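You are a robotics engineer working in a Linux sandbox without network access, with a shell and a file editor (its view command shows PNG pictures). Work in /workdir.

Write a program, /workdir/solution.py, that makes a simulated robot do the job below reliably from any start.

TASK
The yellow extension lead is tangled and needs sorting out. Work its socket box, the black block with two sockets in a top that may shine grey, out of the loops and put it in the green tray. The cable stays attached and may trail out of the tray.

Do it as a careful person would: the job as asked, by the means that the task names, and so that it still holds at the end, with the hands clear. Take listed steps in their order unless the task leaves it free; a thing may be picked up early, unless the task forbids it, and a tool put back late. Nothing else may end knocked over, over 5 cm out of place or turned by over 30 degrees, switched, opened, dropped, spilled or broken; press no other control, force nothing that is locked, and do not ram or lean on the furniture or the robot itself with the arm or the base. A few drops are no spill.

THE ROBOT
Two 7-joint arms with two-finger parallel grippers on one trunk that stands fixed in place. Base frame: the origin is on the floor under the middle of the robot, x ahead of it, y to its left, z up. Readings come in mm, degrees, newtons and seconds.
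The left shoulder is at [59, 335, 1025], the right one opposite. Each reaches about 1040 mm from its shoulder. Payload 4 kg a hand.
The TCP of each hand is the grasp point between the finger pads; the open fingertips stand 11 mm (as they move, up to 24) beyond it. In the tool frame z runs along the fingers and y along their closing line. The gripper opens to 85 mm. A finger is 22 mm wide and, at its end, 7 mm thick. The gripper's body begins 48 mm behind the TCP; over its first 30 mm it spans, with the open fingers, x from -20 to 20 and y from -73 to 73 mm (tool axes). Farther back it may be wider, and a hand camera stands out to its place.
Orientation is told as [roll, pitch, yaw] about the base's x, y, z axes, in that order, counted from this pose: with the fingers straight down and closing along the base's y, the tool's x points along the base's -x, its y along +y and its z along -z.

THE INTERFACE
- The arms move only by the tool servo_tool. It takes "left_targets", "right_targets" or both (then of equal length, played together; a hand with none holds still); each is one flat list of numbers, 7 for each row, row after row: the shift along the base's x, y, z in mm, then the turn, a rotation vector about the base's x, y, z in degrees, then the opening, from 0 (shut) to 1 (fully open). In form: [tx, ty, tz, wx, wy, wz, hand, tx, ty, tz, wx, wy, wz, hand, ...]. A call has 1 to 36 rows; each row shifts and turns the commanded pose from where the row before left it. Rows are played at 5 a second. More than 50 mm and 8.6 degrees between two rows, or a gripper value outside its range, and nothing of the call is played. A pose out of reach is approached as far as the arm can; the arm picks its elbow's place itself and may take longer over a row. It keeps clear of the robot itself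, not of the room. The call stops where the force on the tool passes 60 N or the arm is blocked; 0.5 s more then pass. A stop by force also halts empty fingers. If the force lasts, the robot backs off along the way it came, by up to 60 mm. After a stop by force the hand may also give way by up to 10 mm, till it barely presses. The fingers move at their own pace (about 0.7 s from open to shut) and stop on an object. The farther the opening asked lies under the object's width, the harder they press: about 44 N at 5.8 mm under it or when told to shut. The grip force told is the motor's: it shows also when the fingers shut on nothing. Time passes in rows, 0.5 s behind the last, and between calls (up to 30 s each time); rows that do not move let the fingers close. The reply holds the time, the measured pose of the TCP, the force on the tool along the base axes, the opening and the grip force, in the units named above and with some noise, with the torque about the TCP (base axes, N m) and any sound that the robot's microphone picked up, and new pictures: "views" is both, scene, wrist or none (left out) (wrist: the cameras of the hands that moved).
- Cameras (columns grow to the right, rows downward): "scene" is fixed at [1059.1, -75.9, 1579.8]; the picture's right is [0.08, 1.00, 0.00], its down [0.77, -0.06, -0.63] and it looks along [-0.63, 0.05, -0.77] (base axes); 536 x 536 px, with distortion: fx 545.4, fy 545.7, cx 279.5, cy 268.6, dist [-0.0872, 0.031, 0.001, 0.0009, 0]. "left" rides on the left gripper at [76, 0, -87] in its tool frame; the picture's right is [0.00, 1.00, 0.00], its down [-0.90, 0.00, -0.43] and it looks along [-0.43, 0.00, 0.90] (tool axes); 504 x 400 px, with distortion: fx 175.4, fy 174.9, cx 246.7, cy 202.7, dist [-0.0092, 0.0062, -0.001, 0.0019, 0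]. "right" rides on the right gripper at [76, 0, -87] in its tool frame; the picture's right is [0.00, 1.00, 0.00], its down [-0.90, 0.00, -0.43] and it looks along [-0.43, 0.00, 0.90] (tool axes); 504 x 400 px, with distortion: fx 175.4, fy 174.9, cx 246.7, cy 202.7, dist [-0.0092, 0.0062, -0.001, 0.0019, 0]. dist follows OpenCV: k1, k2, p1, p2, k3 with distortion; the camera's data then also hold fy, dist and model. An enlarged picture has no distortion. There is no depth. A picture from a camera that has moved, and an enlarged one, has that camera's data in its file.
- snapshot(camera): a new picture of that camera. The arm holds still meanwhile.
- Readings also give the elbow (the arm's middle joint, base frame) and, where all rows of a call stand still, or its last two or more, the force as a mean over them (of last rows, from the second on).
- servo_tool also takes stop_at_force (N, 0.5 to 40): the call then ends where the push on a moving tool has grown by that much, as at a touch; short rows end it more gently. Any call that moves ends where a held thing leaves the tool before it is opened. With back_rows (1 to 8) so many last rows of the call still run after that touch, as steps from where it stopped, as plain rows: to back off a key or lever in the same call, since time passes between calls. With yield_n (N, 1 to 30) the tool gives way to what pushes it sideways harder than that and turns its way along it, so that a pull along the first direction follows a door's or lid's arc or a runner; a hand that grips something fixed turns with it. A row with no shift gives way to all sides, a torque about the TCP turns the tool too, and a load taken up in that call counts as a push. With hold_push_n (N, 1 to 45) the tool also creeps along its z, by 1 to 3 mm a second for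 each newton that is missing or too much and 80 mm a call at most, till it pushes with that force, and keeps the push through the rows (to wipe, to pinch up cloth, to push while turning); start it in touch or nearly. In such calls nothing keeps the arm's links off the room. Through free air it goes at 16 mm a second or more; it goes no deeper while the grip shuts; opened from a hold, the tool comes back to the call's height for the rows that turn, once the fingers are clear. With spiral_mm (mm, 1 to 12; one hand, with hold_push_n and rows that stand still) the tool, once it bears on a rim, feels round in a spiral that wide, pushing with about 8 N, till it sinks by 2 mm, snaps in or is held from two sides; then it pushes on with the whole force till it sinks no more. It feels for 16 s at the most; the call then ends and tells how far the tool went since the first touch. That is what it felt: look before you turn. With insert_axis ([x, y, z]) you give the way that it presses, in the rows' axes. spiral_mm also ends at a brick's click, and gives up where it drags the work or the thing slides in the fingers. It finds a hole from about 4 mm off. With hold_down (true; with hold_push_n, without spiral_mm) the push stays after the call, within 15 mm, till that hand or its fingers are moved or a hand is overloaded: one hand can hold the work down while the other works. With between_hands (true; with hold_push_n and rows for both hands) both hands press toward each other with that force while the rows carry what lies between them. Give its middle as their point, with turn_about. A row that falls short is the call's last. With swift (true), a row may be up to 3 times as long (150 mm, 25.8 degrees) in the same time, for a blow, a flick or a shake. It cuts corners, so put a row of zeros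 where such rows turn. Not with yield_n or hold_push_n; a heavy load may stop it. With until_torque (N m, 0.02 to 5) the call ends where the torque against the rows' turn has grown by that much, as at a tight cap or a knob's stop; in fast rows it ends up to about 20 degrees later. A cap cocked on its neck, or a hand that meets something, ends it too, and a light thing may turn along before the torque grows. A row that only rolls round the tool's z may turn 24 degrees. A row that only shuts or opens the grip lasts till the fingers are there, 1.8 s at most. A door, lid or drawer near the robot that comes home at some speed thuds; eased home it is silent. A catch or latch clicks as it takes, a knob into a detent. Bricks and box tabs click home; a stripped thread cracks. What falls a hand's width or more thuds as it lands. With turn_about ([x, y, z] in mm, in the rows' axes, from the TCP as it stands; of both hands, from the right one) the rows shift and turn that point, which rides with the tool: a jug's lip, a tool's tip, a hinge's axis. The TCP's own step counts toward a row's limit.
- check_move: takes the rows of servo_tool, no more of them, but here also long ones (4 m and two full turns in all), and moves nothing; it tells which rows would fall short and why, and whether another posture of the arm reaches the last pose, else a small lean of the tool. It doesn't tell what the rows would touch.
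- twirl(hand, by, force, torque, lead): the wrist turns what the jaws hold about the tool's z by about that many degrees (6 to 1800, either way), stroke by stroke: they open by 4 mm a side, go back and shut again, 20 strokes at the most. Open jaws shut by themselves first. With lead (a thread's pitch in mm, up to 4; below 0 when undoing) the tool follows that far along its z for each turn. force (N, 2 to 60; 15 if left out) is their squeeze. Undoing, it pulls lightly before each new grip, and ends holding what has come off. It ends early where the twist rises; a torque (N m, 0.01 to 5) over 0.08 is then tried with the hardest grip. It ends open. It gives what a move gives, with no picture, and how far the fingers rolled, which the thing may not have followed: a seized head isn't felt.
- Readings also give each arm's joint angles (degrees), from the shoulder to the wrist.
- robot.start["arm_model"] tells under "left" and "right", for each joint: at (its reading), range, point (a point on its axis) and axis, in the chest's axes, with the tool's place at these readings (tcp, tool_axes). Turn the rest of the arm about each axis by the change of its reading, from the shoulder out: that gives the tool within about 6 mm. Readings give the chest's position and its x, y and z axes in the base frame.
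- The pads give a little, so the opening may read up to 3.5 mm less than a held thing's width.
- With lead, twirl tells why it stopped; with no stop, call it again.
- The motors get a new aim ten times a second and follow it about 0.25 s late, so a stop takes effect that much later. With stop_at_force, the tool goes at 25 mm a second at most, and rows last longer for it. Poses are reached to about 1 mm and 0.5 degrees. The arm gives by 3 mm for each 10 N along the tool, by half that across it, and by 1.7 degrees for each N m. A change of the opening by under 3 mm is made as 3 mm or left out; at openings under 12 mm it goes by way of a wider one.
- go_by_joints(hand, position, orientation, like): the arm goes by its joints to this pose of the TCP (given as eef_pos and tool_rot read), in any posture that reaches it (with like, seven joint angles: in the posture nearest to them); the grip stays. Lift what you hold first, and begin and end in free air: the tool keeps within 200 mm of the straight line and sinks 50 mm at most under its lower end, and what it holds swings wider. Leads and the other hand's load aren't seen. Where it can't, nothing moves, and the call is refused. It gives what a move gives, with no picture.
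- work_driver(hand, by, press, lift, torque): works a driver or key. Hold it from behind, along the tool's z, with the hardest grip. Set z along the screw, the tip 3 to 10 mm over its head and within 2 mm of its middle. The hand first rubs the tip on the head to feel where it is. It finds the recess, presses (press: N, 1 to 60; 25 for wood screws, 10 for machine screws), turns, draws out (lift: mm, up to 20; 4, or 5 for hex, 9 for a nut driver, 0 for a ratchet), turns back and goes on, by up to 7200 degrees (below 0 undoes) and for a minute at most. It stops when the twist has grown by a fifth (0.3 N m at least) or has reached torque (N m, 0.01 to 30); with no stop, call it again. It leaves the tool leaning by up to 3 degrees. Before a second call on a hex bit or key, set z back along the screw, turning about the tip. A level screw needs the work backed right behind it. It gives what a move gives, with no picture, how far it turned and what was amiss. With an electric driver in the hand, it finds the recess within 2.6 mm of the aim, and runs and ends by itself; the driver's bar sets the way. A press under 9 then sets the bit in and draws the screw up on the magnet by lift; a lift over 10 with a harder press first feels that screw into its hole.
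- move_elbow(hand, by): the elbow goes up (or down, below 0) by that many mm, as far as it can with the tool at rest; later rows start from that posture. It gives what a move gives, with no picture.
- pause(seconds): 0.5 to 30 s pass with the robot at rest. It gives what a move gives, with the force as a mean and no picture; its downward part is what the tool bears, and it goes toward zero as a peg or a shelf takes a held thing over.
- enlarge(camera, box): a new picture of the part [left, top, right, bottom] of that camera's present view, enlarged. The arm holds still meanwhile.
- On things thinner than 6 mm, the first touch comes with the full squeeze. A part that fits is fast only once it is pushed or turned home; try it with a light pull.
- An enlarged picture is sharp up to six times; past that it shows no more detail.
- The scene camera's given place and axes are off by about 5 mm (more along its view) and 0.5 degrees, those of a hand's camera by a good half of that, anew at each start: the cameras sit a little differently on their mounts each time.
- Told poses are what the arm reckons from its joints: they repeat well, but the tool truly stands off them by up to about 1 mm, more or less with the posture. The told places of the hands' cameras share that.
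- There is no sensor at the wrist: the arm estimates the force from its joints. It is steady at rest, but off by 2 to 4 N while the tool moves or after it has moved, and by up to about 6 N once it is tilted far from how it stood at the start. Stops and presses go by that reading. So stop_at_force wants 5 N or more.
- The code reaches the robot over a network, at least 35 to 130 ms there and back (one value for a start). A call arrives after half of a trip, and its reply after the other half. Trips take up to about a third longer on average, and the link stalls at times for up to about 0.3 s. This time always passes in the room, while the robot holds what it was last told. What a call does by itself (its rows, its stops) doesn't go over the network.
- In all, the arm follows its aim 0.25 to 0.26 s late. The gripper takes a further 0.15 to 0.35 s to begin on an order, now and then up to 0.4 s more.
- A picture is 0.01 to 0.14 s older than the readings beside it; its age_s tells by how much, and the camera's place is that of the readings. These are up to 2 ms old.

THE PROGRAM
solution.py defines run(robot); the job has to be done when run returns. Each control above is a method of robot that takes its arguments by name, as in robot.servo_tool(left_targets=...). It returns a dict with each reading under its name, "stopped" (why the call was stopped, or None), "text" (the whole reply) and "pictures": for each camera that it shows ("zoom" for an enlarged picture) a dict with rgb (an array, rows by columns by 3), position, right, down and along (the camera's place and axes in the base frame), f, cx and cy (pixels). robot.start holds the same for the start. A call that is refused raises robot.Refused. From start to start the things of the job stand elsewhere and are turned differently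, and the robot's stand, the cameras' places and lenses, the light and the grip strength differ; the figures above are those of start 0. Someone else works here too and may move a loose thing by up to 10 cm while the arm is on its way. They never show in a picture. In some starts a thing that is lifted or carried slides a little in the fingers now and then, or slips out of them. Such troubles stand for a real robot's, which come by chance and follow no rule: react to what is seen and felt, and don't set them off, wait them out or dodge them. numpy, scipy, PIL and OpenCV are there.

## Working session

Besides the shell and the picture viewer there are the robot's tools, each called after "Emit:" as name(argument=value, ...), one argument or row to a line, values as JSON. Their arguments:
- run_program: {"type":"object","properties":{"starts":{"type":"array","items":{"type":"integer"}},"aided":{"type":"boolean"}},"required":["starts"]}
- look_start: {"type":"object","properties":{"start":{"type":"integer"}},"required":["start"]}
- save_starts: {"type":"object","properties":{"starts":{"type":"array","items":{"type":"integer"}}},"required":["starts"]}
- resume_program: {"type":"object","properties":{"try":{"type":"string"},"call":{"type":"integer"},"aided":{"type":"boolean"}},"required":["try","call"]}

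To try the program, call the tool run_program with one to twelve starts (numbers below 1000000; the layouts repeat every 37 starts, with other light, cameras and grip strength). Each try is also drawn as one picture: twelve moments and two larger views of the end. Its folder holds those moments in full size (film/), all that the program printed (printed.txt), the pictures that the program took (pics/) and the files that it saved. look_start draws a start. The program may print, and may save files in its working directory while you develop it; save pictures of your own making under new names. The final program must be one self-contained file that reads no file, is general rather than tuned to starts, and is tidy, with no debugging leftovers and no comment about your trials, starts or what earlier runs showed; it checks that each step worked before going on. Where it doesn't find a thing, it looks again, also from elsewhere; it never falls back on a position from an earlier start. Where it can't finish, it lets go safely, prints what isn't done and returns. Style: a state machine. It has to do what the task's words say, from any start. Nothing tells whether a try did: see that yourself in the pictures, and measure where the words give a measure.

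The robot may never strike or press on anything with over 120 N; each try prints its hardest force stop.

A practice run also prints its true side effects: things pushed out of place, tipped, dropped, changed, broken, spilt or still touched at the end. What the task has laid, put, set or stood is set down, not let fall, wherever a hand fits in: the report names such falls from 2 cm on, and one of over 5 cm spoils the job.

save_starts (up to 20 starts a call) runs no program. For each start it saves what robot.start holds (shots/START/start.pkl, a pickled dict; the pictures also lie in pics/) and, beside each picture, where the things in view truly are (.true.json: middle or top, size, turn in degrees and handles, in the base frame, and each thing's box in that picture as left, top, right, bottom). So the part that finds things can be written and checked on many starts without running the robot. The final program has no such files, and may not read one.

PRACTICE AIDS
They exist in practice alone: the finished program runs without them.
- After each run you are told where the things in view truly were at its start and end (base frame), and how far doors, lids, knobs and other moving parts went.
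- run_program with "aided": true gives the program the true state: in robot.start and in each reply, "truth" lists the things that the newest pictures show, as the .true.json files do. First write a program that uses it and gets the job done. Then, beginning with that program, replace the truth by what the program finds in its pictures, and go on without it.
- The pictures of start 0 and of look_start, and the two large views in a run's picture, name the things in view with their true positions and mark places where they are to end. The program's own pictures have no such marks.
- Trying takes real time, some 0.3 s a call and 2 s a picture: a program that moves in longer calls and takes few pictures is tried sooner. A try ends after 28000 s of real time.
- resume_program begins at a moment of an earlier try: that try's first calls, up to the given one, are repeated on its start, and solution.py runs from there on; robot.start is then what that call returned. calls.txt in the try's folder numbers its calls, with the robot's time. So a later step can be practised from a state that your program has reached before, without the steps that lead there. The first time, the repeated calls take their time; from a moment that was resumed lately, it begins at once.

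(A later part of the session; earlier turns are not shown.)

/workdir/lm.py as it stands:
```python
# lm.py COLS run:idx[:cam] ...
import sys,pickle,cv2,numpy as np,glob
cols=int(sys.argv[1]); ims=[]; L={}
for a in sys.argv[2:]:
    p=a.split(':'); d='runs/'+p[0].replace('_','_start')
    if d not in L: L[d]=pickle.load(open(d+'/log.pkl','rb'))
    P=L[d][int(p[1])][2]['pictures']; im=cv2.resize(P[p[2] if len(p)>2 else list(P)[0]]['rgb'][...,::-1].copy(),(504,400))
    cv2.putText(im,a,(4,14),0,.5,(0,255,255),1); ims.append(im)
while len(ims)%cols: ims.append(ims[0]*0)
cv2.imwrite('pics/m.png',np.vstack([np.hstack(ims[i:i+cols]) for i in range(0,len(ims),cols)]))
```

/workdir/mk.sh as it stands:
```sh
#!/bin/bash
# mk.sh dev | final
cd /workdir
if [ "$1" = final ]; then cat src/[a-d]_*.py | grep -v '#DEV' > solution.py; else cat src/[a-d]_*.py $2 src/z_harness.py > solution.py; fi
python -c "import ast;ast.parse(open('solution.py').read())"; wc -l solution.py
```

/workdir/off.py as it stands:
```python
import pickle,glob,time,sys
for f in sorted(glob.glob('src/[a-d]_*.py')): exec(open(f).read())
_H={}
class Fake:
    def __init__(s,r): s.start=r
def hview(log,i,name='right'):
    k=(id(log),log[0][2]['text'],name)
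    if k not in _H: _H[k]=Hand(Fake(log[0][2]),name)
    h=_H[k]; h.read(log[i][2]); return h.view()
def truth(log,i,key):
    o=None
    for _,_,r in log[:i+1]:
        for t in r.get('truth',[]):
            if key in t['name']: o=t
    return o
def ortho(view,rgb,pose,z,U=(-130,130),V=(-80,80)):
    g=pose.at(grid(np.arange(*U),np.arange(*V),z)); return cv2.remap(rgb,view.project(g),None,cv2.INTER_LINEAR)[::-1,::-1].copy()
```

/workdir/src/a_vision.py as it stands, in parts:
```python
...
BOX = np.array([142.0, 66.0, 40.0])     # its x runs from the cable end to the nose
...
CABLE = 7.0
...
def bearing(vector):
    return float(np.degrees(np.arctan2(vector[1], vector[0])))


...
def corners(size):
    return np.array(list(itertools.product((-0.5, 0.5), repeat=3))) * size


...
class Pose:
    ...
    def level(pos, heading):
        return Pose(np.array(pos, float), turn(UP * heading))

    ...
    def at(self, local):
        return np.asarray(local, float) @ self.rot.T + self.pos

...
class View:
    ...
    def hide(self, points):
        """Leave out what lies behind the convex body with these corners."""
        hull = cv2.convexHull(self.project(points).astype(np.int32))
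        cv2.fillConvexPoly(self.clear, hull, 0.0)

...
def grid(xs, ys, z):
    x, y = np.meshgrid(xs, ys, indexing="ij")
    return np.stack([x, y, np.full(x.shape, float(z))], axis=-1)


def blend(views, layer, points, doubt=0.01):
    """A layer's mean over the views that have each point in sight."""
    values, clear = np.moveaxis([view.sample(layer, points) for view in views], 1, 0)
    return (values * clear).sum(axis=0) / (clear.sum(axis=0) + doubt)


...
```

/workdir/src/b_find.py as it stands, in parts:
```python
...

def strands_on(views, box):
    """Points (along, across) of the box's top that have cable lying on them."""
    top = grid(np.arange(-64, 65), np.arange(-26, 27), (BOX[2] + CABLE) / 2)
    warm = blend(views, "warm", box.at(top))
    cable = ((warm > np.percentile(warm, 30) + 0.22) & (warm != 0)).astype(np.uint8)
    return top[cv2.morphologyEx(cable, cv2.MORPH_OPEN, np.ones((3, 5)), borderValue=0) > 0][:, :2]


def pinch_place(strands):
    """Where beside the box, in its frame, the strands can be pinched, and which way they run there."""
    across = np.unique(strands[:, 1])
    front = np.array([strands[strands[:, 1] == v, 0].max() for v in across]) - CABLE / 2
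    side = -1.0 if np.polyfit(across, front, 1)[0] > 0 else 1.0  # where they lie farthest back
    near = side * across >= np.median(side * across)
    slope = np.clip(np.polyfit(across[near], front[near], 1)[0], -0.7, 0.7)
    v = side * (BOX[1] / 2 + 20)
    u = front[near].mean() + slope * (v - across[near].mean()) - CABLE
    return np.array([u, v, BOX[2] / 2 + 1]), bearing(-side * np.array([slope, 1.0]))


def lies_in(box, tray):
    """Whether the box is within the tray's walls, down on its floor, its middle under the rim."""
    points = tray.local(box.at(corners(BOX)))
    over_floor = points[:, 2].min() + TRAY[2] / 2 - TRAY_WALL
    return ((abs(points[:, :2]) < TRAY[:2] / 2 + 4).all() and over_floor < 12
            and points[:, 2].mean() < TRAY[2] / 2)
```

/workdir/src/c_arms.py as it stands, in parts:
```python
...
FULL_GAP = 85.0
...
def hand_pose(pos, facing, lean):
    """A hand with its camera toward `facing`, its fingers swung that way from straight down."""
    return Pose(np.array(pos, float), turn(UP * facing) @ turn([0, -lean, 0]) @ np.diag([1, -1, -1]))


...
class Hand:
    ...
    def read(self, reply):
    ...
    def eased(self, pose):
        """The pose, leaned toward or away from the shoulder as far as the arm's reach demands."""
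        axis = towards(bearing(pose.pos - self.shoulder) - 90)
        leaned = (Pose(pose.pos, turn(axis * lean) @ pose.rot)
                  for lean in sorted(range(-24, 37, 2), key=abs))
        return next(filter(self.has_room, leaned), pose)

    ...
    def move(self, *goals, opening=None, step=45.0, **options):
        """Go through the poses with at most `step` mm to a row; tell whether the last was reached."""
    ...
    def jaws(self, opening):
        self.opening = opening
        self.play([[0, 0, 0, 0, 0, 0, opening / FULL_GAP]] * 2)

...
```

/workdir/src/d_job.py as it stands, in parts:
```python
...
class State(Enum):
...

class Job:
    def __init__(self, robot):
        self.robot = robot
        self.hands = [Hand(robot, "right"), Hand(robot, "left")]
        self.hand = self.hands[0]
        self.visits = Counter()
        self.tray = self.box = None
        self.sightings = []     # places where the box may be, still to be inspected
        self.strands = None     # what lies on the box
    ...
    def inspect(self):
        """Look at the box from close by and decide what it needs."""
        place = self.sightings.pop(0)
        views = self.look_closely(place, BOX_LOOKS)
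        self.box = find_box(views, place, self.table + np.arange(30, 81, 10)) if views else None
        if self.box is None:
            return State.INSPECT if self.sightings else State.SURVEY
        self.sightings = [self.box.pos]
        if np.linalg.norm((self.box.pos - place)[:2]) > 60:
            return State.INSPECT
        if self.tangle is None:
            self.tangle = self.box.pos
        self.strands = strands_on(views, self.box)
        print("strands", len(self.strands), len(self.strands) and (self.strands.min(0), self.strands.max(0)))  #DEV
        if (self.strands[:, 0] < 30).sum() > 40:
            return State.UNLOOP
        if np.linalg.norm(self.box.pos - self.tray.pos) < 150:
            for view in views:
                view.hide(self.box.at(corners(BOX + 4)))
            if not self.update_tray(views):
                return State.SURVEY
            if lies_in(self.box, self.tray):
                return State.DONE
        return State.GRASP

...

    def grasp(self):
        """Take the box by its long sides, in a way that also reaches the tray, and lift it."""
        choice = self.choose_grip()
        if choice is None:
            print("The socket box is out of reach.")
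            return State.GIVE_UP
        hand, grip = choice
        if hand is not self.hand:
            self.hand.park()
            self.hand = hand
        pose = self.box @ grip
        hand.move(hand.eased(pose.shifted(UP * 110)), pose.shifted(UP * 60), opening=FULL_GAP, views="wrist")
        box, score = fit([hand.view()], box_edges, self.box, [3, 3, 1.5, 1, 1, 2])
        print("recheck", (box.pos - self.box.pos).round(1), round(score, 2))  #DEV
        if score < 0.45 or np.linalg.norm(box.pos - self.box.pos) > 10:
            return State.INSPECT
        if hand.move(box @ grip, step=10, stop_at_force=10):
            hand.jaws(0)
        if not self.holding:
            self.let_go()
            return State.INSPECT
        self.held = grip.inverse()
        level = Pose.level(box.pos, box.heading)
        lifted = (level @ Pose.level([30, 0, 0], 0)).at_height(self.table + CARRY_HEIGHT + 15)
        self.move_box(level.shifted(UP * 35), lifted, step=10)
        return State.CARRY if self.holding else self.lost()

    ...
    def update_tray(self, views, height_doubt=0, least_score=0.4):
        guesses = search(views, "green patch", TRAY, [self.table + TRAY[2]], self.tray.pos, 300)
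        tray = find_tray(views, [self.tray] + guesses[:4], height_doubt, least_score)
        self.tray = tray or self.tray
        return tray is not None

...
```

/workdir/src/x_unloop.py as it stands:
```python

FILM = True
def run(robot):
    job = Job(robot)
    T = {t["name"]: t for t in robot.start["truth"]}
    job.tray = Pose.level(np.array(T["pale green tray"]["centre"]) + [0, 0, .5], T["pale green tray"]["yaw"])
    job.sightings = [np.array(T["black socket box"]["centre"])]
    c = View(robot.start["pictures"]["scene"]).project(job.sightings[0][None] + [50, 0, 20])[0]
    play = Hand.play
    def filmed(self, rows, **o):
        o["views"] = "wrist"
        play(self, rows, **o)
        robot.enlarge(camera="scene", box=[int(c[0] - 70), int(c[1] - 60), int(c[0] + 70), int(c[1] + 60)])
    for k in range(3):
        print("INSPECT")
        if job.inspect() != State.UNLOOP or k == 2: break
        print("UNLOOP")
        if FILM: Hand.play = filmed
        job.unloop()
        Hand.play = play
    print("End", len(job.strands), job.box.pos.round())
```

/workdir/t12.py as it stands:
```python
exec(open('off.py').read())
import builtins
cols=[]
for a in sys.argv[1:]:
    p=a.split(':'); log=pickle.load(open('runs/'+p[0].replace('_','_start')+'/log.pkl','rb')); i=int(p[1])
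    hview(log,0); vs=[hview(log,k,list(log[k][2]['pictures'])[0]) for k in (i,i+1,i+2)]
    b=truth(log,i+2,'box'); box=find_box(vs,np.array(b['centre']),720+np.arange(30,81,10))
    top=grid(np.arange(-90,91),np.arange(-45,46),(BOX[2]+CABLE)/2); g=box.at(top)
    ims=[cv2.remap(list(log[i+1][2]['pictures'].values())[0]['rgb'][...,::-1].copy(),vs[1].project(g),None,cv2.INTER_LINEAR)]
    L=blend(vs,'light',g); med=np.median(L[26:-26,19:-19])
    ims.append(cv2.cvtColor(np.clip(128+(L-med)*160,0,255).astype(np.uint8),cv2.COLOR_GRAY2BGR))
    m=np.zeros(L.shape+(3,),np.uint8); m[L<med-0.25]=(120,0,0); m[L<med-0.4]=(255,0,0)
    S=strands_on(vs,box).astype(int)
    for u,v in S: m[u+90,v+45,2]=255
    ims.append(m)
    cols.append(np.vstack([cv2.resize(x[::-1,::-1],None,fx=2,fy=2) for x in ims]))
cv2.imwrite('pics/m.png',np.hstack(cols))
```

View /workdir/pics/m.png

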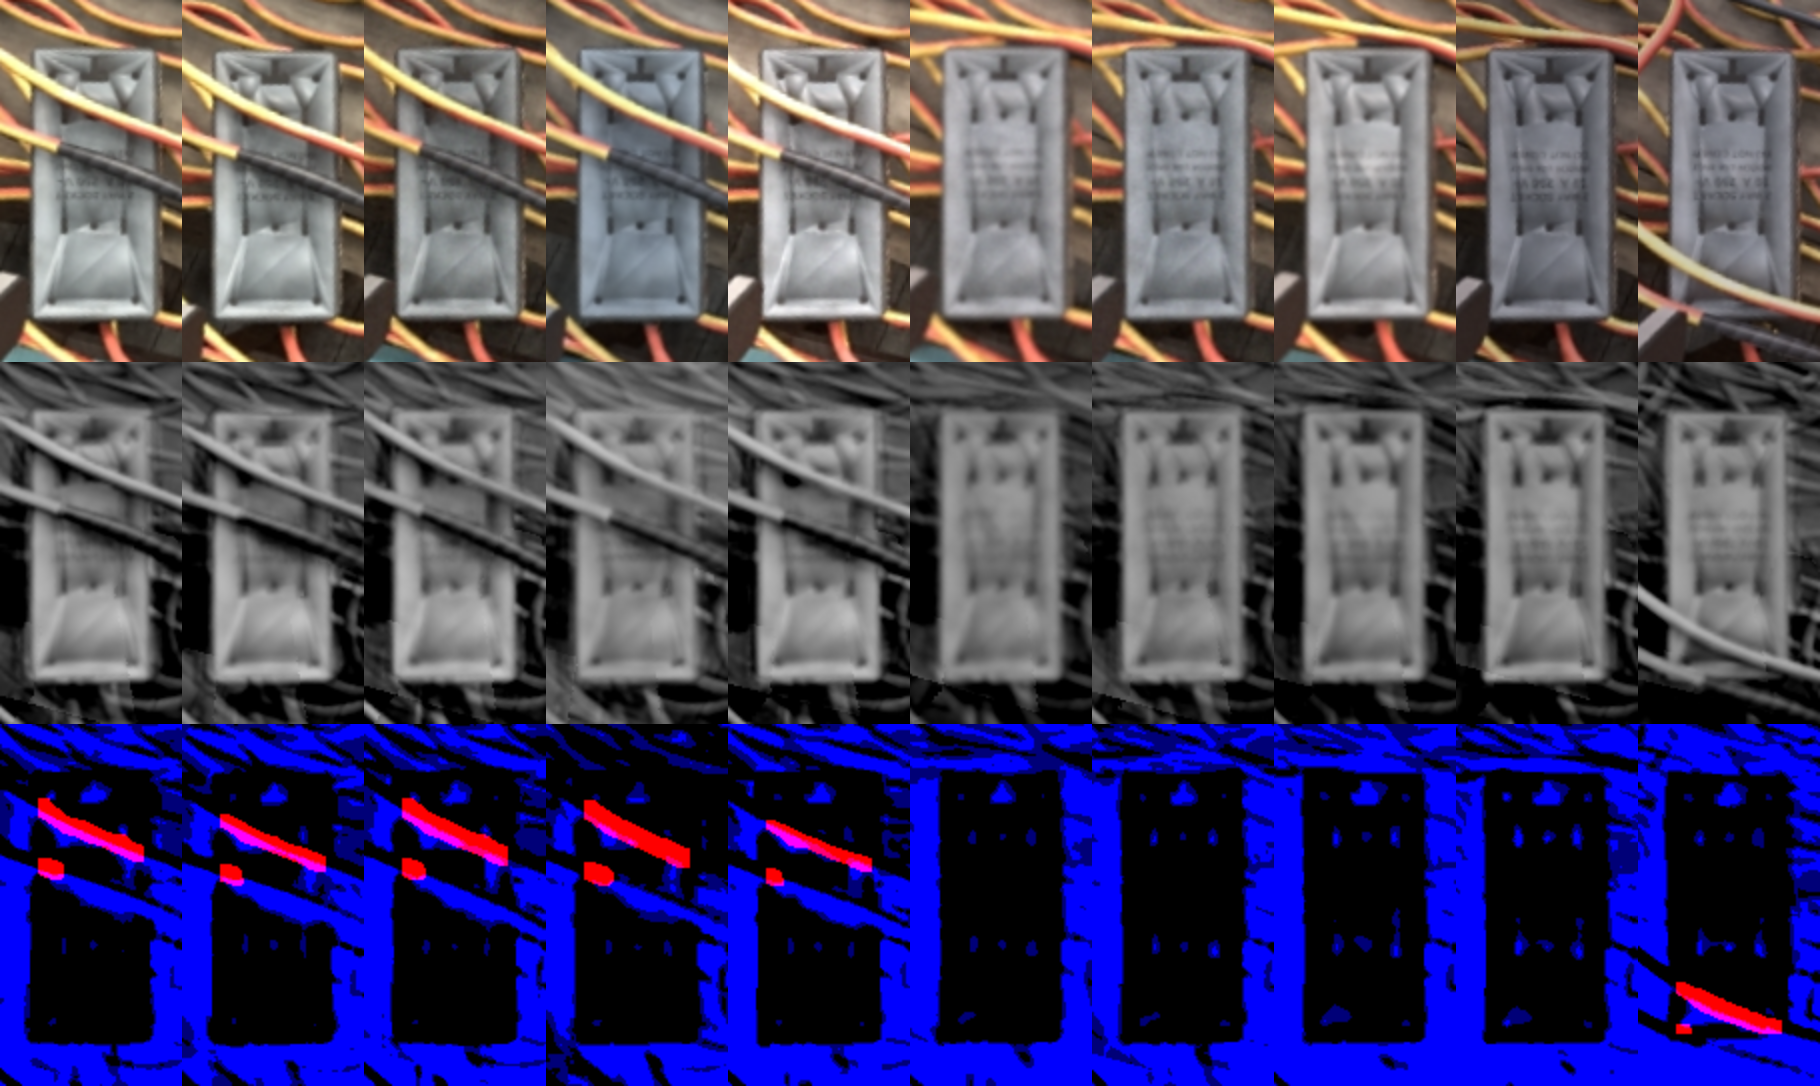

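```bash
cd /workdir; python - <<'E'
s=open('src/b_find.py').read()
old=s[s.index("def strands_on"):s.index("def lies_in")]
new='''def strands_on(views, box):
    """Points (along, across) of the box's top that have cable, bare or taped black, lying on them."""
    top = grid(np.arange(-64, 65), np.arange(-26, 27), (BOX[2] + CABLE) / 2)
    warm, light = (blend(views, layer, box.at(top)) for layer in ("warm", "light"))
    dark = (cv2.morphologyEx(light, cv2.MORPH_BLACKHAT, np.ones((21, 1))) > 0.35) & (light != 0)
    _, patch, stats, _ = cv2.connectedComponentsWithStats(dark.astype(np.uint8))
    taped = dark & (stats[patch, cv2.CC_STAT_WIDTH] > 30)
    bare = (warm > np.percentile(warm, 30) + 0.22) & (light != 0)
    cable = cv2.morphologyEx((bare | taped).astype(np.uint8), cv2.MORPH_OPEN, np.ones((3, 5)), borderValue=0)
    return top[cable > 0][:, :2]


def pinch_place(strands):
    """Where beside the box, in its frame, to pinch the strands; the hand's facing and opening."""
    across = np.unique(strands[:, 1])
    front = np.array([strands[strands[:, 1] == v, 0].max() for v in across]) - CABLE / 2
    side = -1.0 if np.polyfit(across, front, 1)[0] > 0 else 1.0  # where they lie farthest back
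    near = side * across >= np.median(side * across)
    slope = np.clip(np.polyfit(across[near], front[near], 1)[0], -0.7, 0.7)
    v, z = side * (BOX[1] / 2 + 20), BOX[2] / 2 + 1
    u = front[near].mean() + slope * (v - across[near].mean())
    if u < -55:     # behind the box the fingers have room to turn along the strands
        return (u - CABLE, v, z), bearing(-side * np.array([slope, 1.0])), 51
    return (u - 20, v, z), -side * 90, FULL_GAP


'''
s=s.replace(old,new)
open('src/b_find.py','w').write(s)

s=open('src/d_job.py').read()
old=s[s.index("        if (self.strands[:, 0] < 30)"):s.index("    def grasp")]
new='''        if np.linalg.norm(self.box.pos - self.tray.pos) > 150:
            return State.UNLOOP if (self.strands[:, 0] < 55).sum() > 40 else State.GRASP
        for view in views:
            view.hide(self.box.at(corners(BOX + 4)))
        if not self.update_tray(views):
            return State.SURVEY
        return State.DONE if lies_in(self.box, self.tray) else State.GRASP

    def unloop(self):
        """Pinch the strands that lie on the box, lift them over its nose and lay them down there.

        They spring back, so they are drawn well past the nose, and the open
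        hand backs away from them before it rises.
        """
        hand, box = self.hand, Pose.level(self.box.pos, self.box.heading)
        (u, v, z), facing, opening = pinch_place(self.strands)
        print("pinch", round(u), v, z, round(facing))  #DEV
        square, nose = np.sign(facing) * 90, BOX[0] / 2

        def beside(along, height, facing=square):
            return hand.eased(box @ hand_pose([along, v, z + height], facing, 0))

        if hand.move(beside(u, 75, facing), beside(u, 40, facing), opening=opening):
            hand.move(beside(u, 0, facing), step=10, stop_at_force=10)
            hand.jaws(0)
        if hand.opening == 0 and 1.5 < hand.gap < 4 * CABLE:
            hand.move(beside(u + 3, 50, facing), beside((u + nose + 60) / 2, 60, facing),
                      beside(nose + PULL, 50), beside(nose + 45, -8), step=12)
            hand.jaws(34)
            hand.move(beside(nose + 14, -12), beside(nose - 25, -8), opening=FULL_GAP, step=10)
            hand.move(beside(nose - 35, 80), step=12)
        else:
            hand.jaws(opening)
            hand.move(beside(u, 80, facing), step=12)
        return State.INSPECT

'''
s=s.replace(old,new).replace("class Job:","PULL = 100\nclass Job:")
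open('src/d_job.py','w').write(s)
E
python t12.py 014_12:14 014_12:21 014_4:14 014_10:21 013_3:14 014_5:14 014_6:14 014_9:14 014_13:14 014_13:4 >/dev/null; ./mk.sh dev src/x_unloop.py
```

```text
926 solution.py
```

Emit:
run_program(
  starts=[4,10,9,12],
  aided=true,
)

```text
start 4: the program crashed; ended at 37 s after 20 calls; force stops 0; side effects: socket box on the floor; picture: runs/016_start4/film.png
truly, at the start (base frame, mm): black socket box middle [733.0, -224.0, 754.0], turned -157.0 degrees; pale green tray middle [426.0, 379.0, 742.0], turned 125.0 degrees; long orange lead middle [772.0, -283.0, 730.0]; cream plug of the power strip middle [736.0, 465.0, 743.0], turned -139.0 degrees
truly, at the end (base frame, mm): black socket box middle [821.0, -260.0, 71.0], turned -38.0 degrees; pale green tray middle [426.0, 379.0, 742.0], turned 125.0 degrees; long orange lead middle [776.0, -256.0, 689.0]; white plug of the long lead middle [928.0, -246.0, 745.0], turned -28.0 degrees; cream plug of the power strip middle [736.0, 465.0, 742.0], turned -140.0 degrees; white power strip middle [891.0, 217.0, 740.0], turned -82.0 degrees
INSPECT UNLOOP INSPECT | tilt 90 | short: 0
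Traceback (most recent call last):
  File "solution.py", line 922, in run
    _run(spy)
    ~~~~^^^^^
  File "solution.py", line 878, in run
    print("End", len(job.strands), job.box.pos.round())
                                   ^^^^^^^^^^^
AttributeError: 'NoneType' object has no attribute 'pos'

start 10: the program crashed; ended at 40 s after 20 calls; force stops 0; side effects: none; picture: runs/016_start10/film.png
truly, at the start (base frame, mm): black socket box middle [733.0, -224.0, 754.0], turned -157.0 degrees; pale green tray middle [490.0, 167.0, 742.0], turned 148.0 degrees; tool drawer middle [453.0, 294.0, 606.0], slid to 0.0 (shut 0.0, open 260.0); cream plug of the power strip middle [736.0, 465.0, 743.0], turned -139.0 degrees
truly, at the end (base frame, mm): black socket box middle [641.0, -218.0, 628.0], turned -157.0 degrees; pale green tray middle [490.0, 167.0, 742.0], turned 148.0 degrees; long orange lead middle [771.0, -275.0, 710.0]; white plug of the long lead middle [927.0, -244.0, 745.0], turned -27.0 degrees; tool drawer middle [453.0, 294.0, 606.0], slid to 0.0 (shut 0.0, open 260.0); cream plug of the power strip middle [736.0, 465.0, 742.0], turned -140.0 degrees; white power strip middle [891.0, 217.0, 740.0], turned -82.0 degrees
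truly, parts that move: tool drawer slides from 0 (shut) to 260 (open) mm: 0 at the start, 0 to 0 on the way, 0 at the end
INSPECT UNLOOP INSPECT | tilt 116 | short: 0
Traceback (most recent call last):
  File "solution.py", line 922, in run
    _run(spy)
    ~~~~^^^^^
  File "solution.py", line 878, in run
    print("End", len(job.strands), job.box.pos.round())
                                   ^^^^^^^^^^^
AttributeError: 'NoneType' object has no attribute 'pos'

start 9: the program ran to its end; ended at 38 s after 20 calls; force stops 0; side effects: none; picture: runs/016_start9/film.png
truly, at the start (base frame, mm): black socket box middle [683.0, -224.0, 754.0], turned -157.0 degrees; pale green tray middle [526.0, 243.0, 742.0], turned -90.0 degrees; cream plug of the power strip middle [686.0, 465.0, 743.0], turned -139.0 degrees; tool drawer middle [403.0, 294.0, 606.0], slid to 0.0 (shut 0.0, open 260.0); long orange lead middle [722.0, -283.0, 730.0]; white power strip middle [841.0, 217.0, 740.0], turned -82.0 degrees; grey and orange lead of the power strip middle [845.0, 282.0, 735.0]
truly, at the end (base frame, mm): black socket box middle [624.0, -232.0, 747.0], turned -146.0 degrees; pale green tray middle [526.0, 243.0, 742.0], turned -90.0 degrees; long orange lead middle [732.0, -278.0, 730.0]; white plug of the long lead middle [882.0, -248.0, 745.0], turned -28.0 degrees; cream plug of the power strip middle [686.0, 465.0, 742.0], turned -140.0 degrees; tool drawer middle [403.0, 294.0, 606.0], slid to 0.0 (shut 0.0, open 260.0); white power strip middle [841.0, 216.0, 740.0], turned -82.0 degrees; grey and orange lead of the power strip middle [843.0, 277.0, 735.0]
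truly, parts that move: tool drawer slides from 0 (shut) to 260 (open) mm: 0 at the start, 0 to 0 on the way, 0 at the end
INSPECT UNLOOP INSPECT End 0 [ 624. -232.  747.] | tilt 159 | short: 0

start 12: the program crashed; ended at 39 s after 20 calls; force stops 0; side effects: none; picture: runs/016_start12/film.png
truly, at the start (base frame, mm): black socket box middle [733.0, -224.0, 754.0], turned -157.0 degrees; pale green tray middle [436.0, 145.0, 742.0], turned 11.0 degrees
truly, at the end (base frame, mm): black socket box middle [679.0, -289.0, 343.0], turned -59.0 degrees; pale green tray middle [436.0, 145.0, 742.0], turned 11.0 degrees; long orange lead middle [769.0, -263.0, 697.0]; white plug of the long lead middle [924.0, -243.0, 744.0], turned -29.0 degrees; roll of black tape middle [1105.0, -86.0, 705.0], turned -90.0 degrees
INSPECT UNLOOP INSPECT | tilt 84 | short: 0
Traceback (most recent call last):
  File "solution.py", line 922, in run
    _run(spy)
    ~~~~^^^^^
  File "solution.py", line 878, in run
    print("End", len(job.strands), job.box.pos.round())
                                   ^^^^^^^^^^^
AttributeError: 'NoneType' object has no attribute 'pos'
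```

```bash
cd /workdir; python - <<'E'
import cv2
a=cv2.imread('pics/m.png')[724:]; cv2.imwrite('pics/m2.png',cv2.resize(a,None,fx=.6,fy=.6))
E
grep '#\|T  box' runs/016_start10/full.txt | cut -c1-100 | head -24; python lm.py 4 016_10:11 016_10:15 016_10:17 016_10:19 016_4:11 016_4:15 016_4:17 016_4:19 016_9:11 016_9:15 016_9:17 016_9:19
```

```text
        T  box [733.0, -224.0, 754.0] 23 178
   #1 t=6.0 r [578, -207, 874] [0, 25, -171] [3, 1, -2] 85.3 [-12, 34, -39, 110, 60, 28, -59] 
   #2 t=7.4 r [674, -295, 864] [0, 25, -171] [-2, 2, -2] 85.3 [-24, 46, -43, 95, 54, 33, -36] 
   #3 t=9.3 r [716, -183, 865] [0, 25, -171] [-1, 2, -2] 85.3 [-8, 50, -41, 82, 55, 40, -43] 
   #4 t=13.8 r [683, -301, 815] [0, 0, -87] [-1, 0, 2] 51.2 [-20, 69, -62, 61, 57, 78, 61] 
   #6 t=15.9 r [683, -302, 778] [0, 0, -87] [-2, 2, 2] 51.2 [-19, 71, -60, 62, 58, 74, 60] 
   #8 t=17.9 r [683, -302, 778] [0, 0, -87] [-3, 0, 2] 7.3 [-19, 71, -60, 62, 58, 75, 60] 
        T  box [736.0, -222.0, 754.0] 25 178
   #10 t=25.3 r [862, -228, 770] [20, -5, -68] [-1, 1, 2] 6.5 [-5, 81, -60, 35, 67, 62, 86] 
        T  box [736.0, -223.0, 754.0] 25 178
   #12 t=26.7 r [862, -227, 769] [20, -5, -68] [-2, 1, 2] 34.3 [-5, 81, -61, 34, 67, 63, 87] 
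   #14 t=29.6 r [798, -254, 769] [8, -2, -67] [0, 3, 0] 85.3 [-6, 79, -60, 34, 62, 75, 89] 
        T  box [657.0, -224.0, 736.0] 43 134
        T  box [657.0, -224.0, 736.0] 43 135
   #16 t=32.6 r [788, -259, 856] [8, -3, -67] [-2, 1, 1] 85.3 [-7, 73, -62, 34, 60, 83, 90] 
        T  box [641.0, -218.0, 628.0] 22 116
   #18 t=36.5 r [580, -207, 878] [0, 25, -170] [-1, -1, -2] 85.3 [-8, 32, -32, 110, 54, 24, -54] 
        T  box [641.0, -218.0, 628.0] 23 116
   #19 t=37.9 r [675, -295, 866] [0, 25, -171] [-1, 1, -1] 85.3 [-22, 44, -39, 94, 48, 31, -31] 
   #20 t=39.8 r [717, -180, 868] [0, 25, -171] [-2, 1, -1] 85.3 [-6, 49, -36, 82, 49, 38, -40] 
```

View /workdir/pics/m.png

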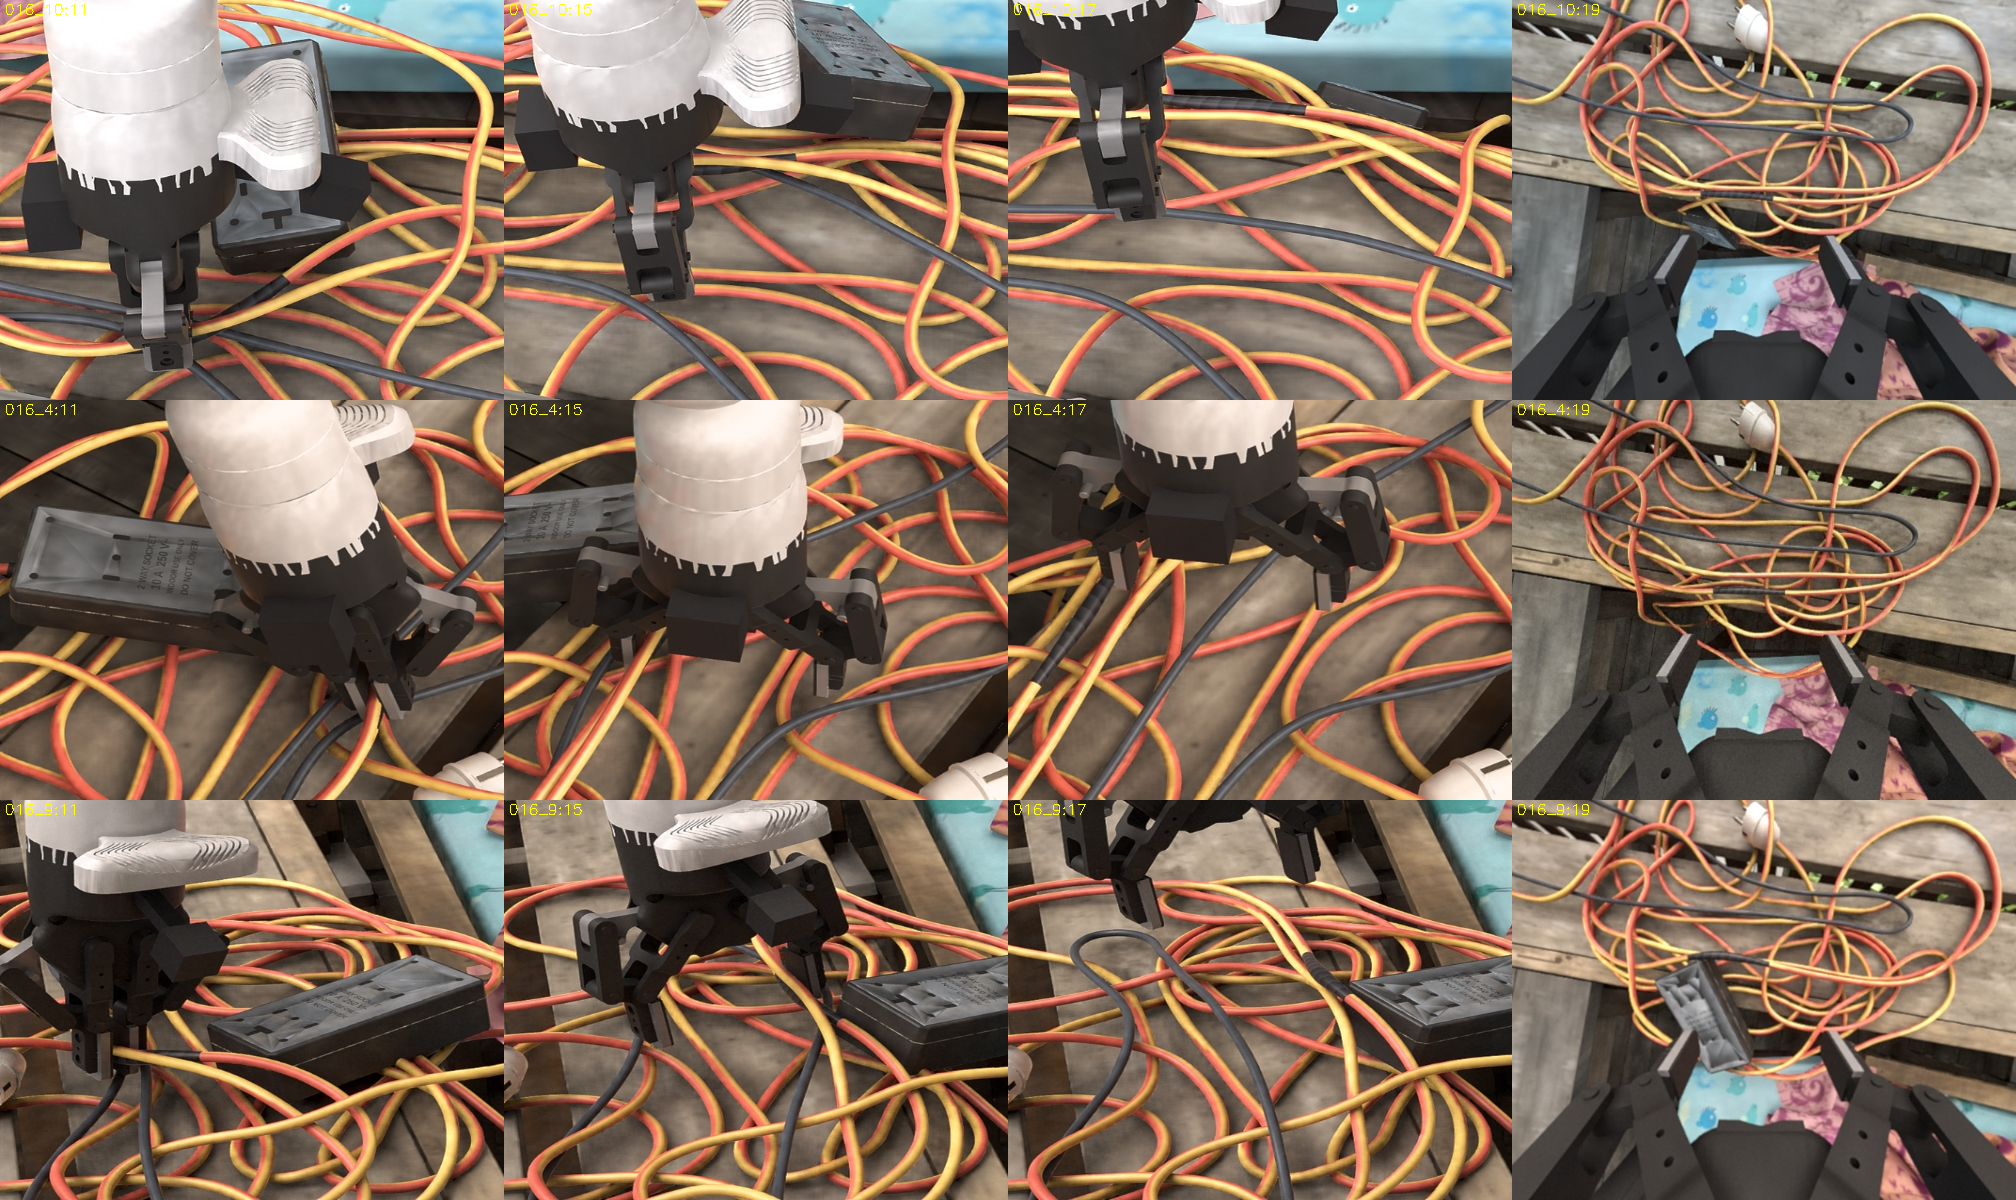

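View /workdir/pics/m2.png

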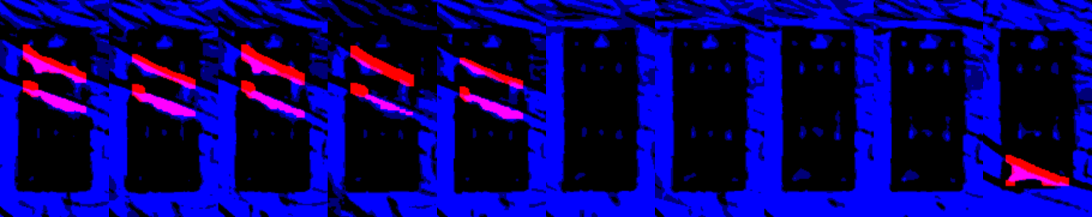

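```bash
cd /workdir; ls runs | head -40; for d in runs/00[1-7]*; do echo "== $d"; head -c 1500 $d/printed.txt; done | cut -c1-170 | head -120
```

```text
002_start0
003_start0
004_start0
005_start3
006_start3
007_start3
008_start3
009_start3
010_start3
011_start0
011_start1
011_start10
011_start11
011_start12
011_start16
011_start17
011_start19
011_start2
011_start5
011_start7
011_start8
012_start0
012_start11
012_start19
012_start2
013_start1
013_start12
013_start14
013_start19
013_start2
013_start3
013_start7
013_start8
014_start10
014_start12
014_start13
014_start14
014_start4
014_start5
014_start6
== runs/002_start0
{'black socket box': {'name': 'black socket box', 'centre': [683.0, -224.0, 754.0], 'size': [142.0, 66.0, 40.0], 'yaw': -157.0, 'tilt': 178, 'foot_top_z': [731.0, 776.0]}
clock: 1.6
left_eef_pos: [494.3, 225.5, 989.0]
left_tool_rot: [0.0, 0.0, -0.1]
left_ft_force: [1.1, -1.2, -0.8]
left_ft_torque: [0.16, 0.17, 0.0]
left_finger_gap: 85.1
left_finger_force: 0.1
left_joint angles: [-10.2, 25.7, -35.2, 89.4, 15.5, 69.8, 152.4]
left_elbow: [234.9, 368.1, 1404.9]
right_eef_pos: [653.6, -236.0, 953.9]
right_tool== runs/003_start0
3.1 None [[400.6, 549.7, 1050.3], [0.0, 0.0, -0.1], [0.2, -1.3, -0.5], 85.1, 0.1, [-81.1, 37.6, -86.0, 88.3, 37.6, 88.9, 175.4]]
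     black socket box [683.0, -224.0, 754.0] -157.0 178
     pale green tray [424.0, 194.0, 742.0] -148.0 0
     long orange lead [722.0, -283.0, 730.0] None None
     cream plug of the power strip [686.0, 465.0, 743.0] -139.0 92
5.0 None [[694.0, -218.8, 839.7], [0.1, 0.3, 23.1], [1.3, 1.2, 1.3], 85.1, 0.1, [-9.7, 69.1, -63.2, 52.4, 57.0, 83.6, 167.3]]
     black socket box [683.0, -224.0, 754.0] -157.0 178
     pale green tray [424.0, 194.0, 742.0] -148.0 0
     long orange lead [722.0, -283.0, 730.0] None None
     white plug of the long lead [880.0, -246.0, 745.0] -28.0 90
     roll of black tape [1055.0, -86.0, 705.0] -90.0 0
     piece of coconut husk [1055.0, -381.0, 704.0] -90.0 0
     cream plug of the power strip [686.0, 465.0, 743.0] -139.0 92
6.8 None [[694.1, -219.9, 760.7], [-0.2, -0.3, 23.1], [0.6, 0.3, 1.2], 85.1, 0.1, [-10.7, 74.6, -61.2, 57.1, 60.9, 75.5, 164.3]]
     black socket box [683.0, -224.0, 754.0] -157.0 178
     pale green tray [424.0, 194.0, 742.0] -148.0 0
     long orange lead [722.0, -283.0, 730.0] None None
     white plug of the long lead [880.0, -246.0, 745.0] -28.0 90
     piece of coconut husk [1055.0, -381.0, 704.0] -90.0 0
     cream plug of the power strip [686.0, 465.0, 743.0] -139.0 92
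8.1 None [[694.2, -219.4, 759.9], [0.0, 0.2, 23.0], [0.7, -1.2, 1.0], 66.2, 43.9, [-10.3, 74.9, -61.1, 56.1, 60.5, 76.2, 16== runs/004_start0
0.0 right None [[471.5, -271.1, 1053.1], [0.0, 0.0, -0.1], [0.0, 0.0, 0.0], 85.1, 0.1, [-37.8, 34.8, -79.5, 86.1, 34.2, 87.2, 138.7]]
     black socket box [683.0, -224.0, 754.0] -157.0 178
     pale green tray [424.0, 194.0, 742.0] -148.0 0
     cream plug of the power strip [686.0, 465.0, 743.0] -139.0 92
     long orange lead [722.0, -283.0, 730.0] None None
     white power strip [841.0, 217.0, 740.0] -82.0 0
     grey and orange lead of the power strip [845.0, 282.0, 735.0] None None
1.2 right None [[592.9, -283.2, 1004.0], [0.1, 10.2, 0.3], [1.3, 1.0, 1.6], 85.1, 0.1, [-17.8, 53.8, -65.4, 53.5, 42.2, 103.5, 150.1]]
     white plug of the long lead [880.0, -246.0, 745.0] -28.0 90
2.7 right None [[592.6, -384.6, 1003.7], [0.1, 9.8, -0.1], [0.4, -0.2, 0.2], 85.1, 0.1, [-28.1, 53.9, -66.4, 53.9, 44.4, 104.0, 159.3]]
== runs/005_start3
0.0 right None [[523.4, -146.4, 1017.2], [0.3, 0.0, 0.0], [0.0, 0.0, 0.0], 85.1, 0.2, [-1.6, 32.6, -40.3, 75.1, 20.6, 79.4, 142.1]]
     black socket box [733.0, -224.0, 754.0] -157.0 178
     pale green tray [474.0, 431.0, 742.0] -73.0 0
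     cream plug of the power strip [736.0, 465.0, 743.0] -139.0 92
     long orange lead [772.0, -283.0, 730.0] None None
2.0 left None [[463.6, 471.6, 1097.7], [-24.7, 2.4, -18.2], [-0.8, 1.5, -0.2], 85.1, 0.1, [-58.6, 59.5, -102.6, 60.4, 40.1, 117.5, 175.3]]
left hand out of reach, approached as far as the arm can: row 6 (row 6: joint 6, 7 at its end (1 is at the shoulder); short by 21.0 mm and 3.0 degrees)
4.4 right None [[683.8, -219.0, 899.6], [-0.1, 0.0, -70.0], [0.1, -0.8, 1.6], 85.1, 0.0, [2.6, 53.1, -19.2, 52.2, 15.6, 76.8, 91.9]]
     white plug of the long lead [930.0, -246.0, 745.0] -28.0 90
7.4 right None [[743.5, -220.0, 839.5], [0.0, 34.8, -157.2], [-1.0, -0.1, -1.0], 85.1, 0.1, [-2.1, 46.7, -11.0, 89.3, -15.3, 12.0, 33.7]]
     roll of black tape [1105.0, -86.0, 705.0] -90.0 0
     piece of coconut husk [1105.0, -381.0, 704.0] -90.0 0
9.2 right None [[744.6, -218.5, 760.4], [-0.1, 35.3, -157.0], [-0.8, -0.7, -1.1], 85.1, 0.0, [-4.7, 55.7, -15.3, 90.4, -13.7, 1.8, 36.2]]
11.0 right None [[744.7, -218.7, 761.2], [-0.1, 35.4, -157.1], [-0.5, 0.9, 1.0], 65.9, 45.3, [-4.8, 55.6, -15.3, 90.4, -13.6, 1.8, 36.2]]
     black socket box [733.0, -224.0, 754.0] -156.0 178
12.3 right None [[752.8, -215.6, 779.5], [0.2, 44.9, -156.7], [-2.== runs/006_start3
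0.0 right None [[523.4, -146.4, 1017.2], [0.3, 0.0, 0.0], [0.0, 0.0, 0.0], 85.1, 0.2, [-1.6, 32.6, -40.3, 75.1, 20.6, 79.4, 142.1]]
     black socket box [733.0, -224.0, 754.0] -157.0 178
     pale green tray [474.0, 431.0, 742.0] -73.0 0
     cream plug of the power strip [736.0, 465.0, 743.0] -139.0 92
     long orange lead [772.0, -283.0, 730.0] None None
2.2 left None [[425.7, 504.5, 1093.8], [0.0, 0.0, -27.9], [-0.9, 0.3, -0.2], 85.1, 0.1, [-65.2, 57.8, -117.4, 81.8, 57.9, 117.5, 175.3]]
left hand out of reach, approached as far as the arm can: row 7 (row 7: joint 6, 7 at its end (1 is at the shoulder); short by 18.0 mm and 2.0 degrees)
4.6 right None [[672.5, -224.4, 904.0], [-0.2, 0.2, -70.0], [0.4, -0.2, -0.6], 85.1, 0.0, [1.7, 51.2, -19.4, 55.4, 15.3, 75.8, 91.9]]
     white plug of the long lead [930.0, -246.0, 745.0] -28.0 90
7.6 right None [[669.4, -252.0, 873.8], [-0.2, 24.7, -157.3], [-1.0, 1.0, 0.2], 85.1, 0.1, [-0.7, 37.3, -5.8, 93.6, -10.6, 26.2, 28.1]]
8.5 right None [[633.5, -264.7, 824.2], [0.3, 25.2, -156.9], [1.8, -0.3, -0.4], 85.1, 0.1, [-4.7, 39.0, -9.7, 104.1, -11.3, 13.8, 31.8]]
10.5 right None [[633.2, -266.7, 763.5], [0.3, 25.1, -157.0], [0.5, 0.3, -0.6], 85.1, 0.1, [-6.1, 46.5, -11.4, 105.3, -10.6, 5.5, 33.2]]
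12.5 right None [[681.7, -246.0, 764.4], [0.0, 24.7, -156.8], [-3.4, -1.6, 1.3], 85.1, 0.3, [-1.2, 49.7, -7.8, 94.4, -10.8, 13.1, 30.6]]
     black socket box [756.0, -205.0, 754.0] -150.0 179
     long orange lead [775.0, -281.0, 730.0] Non== runs/007_start3
0.0 right None [[523.4, -146.4, 1017.2], [0.3, 0.0, 0.0], [0.0, 0.0, 0.0], 85.1, 0.2, [-1.6, 32.6, -40.3, 75.1, 20.6, 79.4, 142.1]]
     black socket box [733.0, -224.0, 754.0] -157.0 178
     pale green tray [474.0, 431.0, 742.0] -73.0 0
     cream plug of the power strip [736.0, 465.0, 743.0] -139.0 92
     long orange lead [772.0, -283.0, 730.0] None None
2.0 left None [[452.0, 448.5, 1039.5], [0.1, -0.1, -42.6], [-1.2, 1.4, 0.0], 85.1, 0.1, [-55.3, 66.2, -120.0, 89.4, 63.5, 117.4, 175.4]]
left hand out of reach, approached as far as the arm can: row 6 (row 6: joint 6, 7 at its end (1 is at the shoulder); short by 11.0 mm and 2.0 degrees)
4.7 right None [[681.8, -302.7, 859.1], [-0.3, 0.2, -85.1], [-1.3, 0.6, 0.7], 51.1, 0.1, [-4.1, 53.1, -15.2, 59.1, 12.8, 69.6, 85.2]]
     white plug of the long lead [930.0, -246.0, 745.0] -28.0 90
6.7 right None [[681.7, -301.7, 776.1], [0.1, -0.1, -84.9], [-0.8, -0.4, 0.8], 51.1, 0.1, [-3.9, 58.5, -14.3, 64.0, 14.3, 58.9, 83.9]]
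8.7 right None [[681.4, -302.0, 776.4], [-0.1, -0.1, -84.8], [-1.9, -0.1, 1.1], 9.2, 45.4, [-3.9, 58.6, -14.3, 63.7, 14.3, 59.4, 84.1]]
     black socket box [734.0, -224.0, 754.0] -156.0 178
     long orange lead [773.0, -283.0, 730.0] None None
10.8 right None [[684.5, -301.0, 824.9], [0.2, -0.3, -85.2], [0.2, -0.8, 0.3], 9.2, 45.6, [-3.8, 55.3, -14.8, 61.2, 13.7, 64.8, 84.2]]
     black socket box [734.0, -224.0, 754.0] -156.0 179
     long orange lead [773.0, -283.0, 736.0] None None
     piece of coconut h
```

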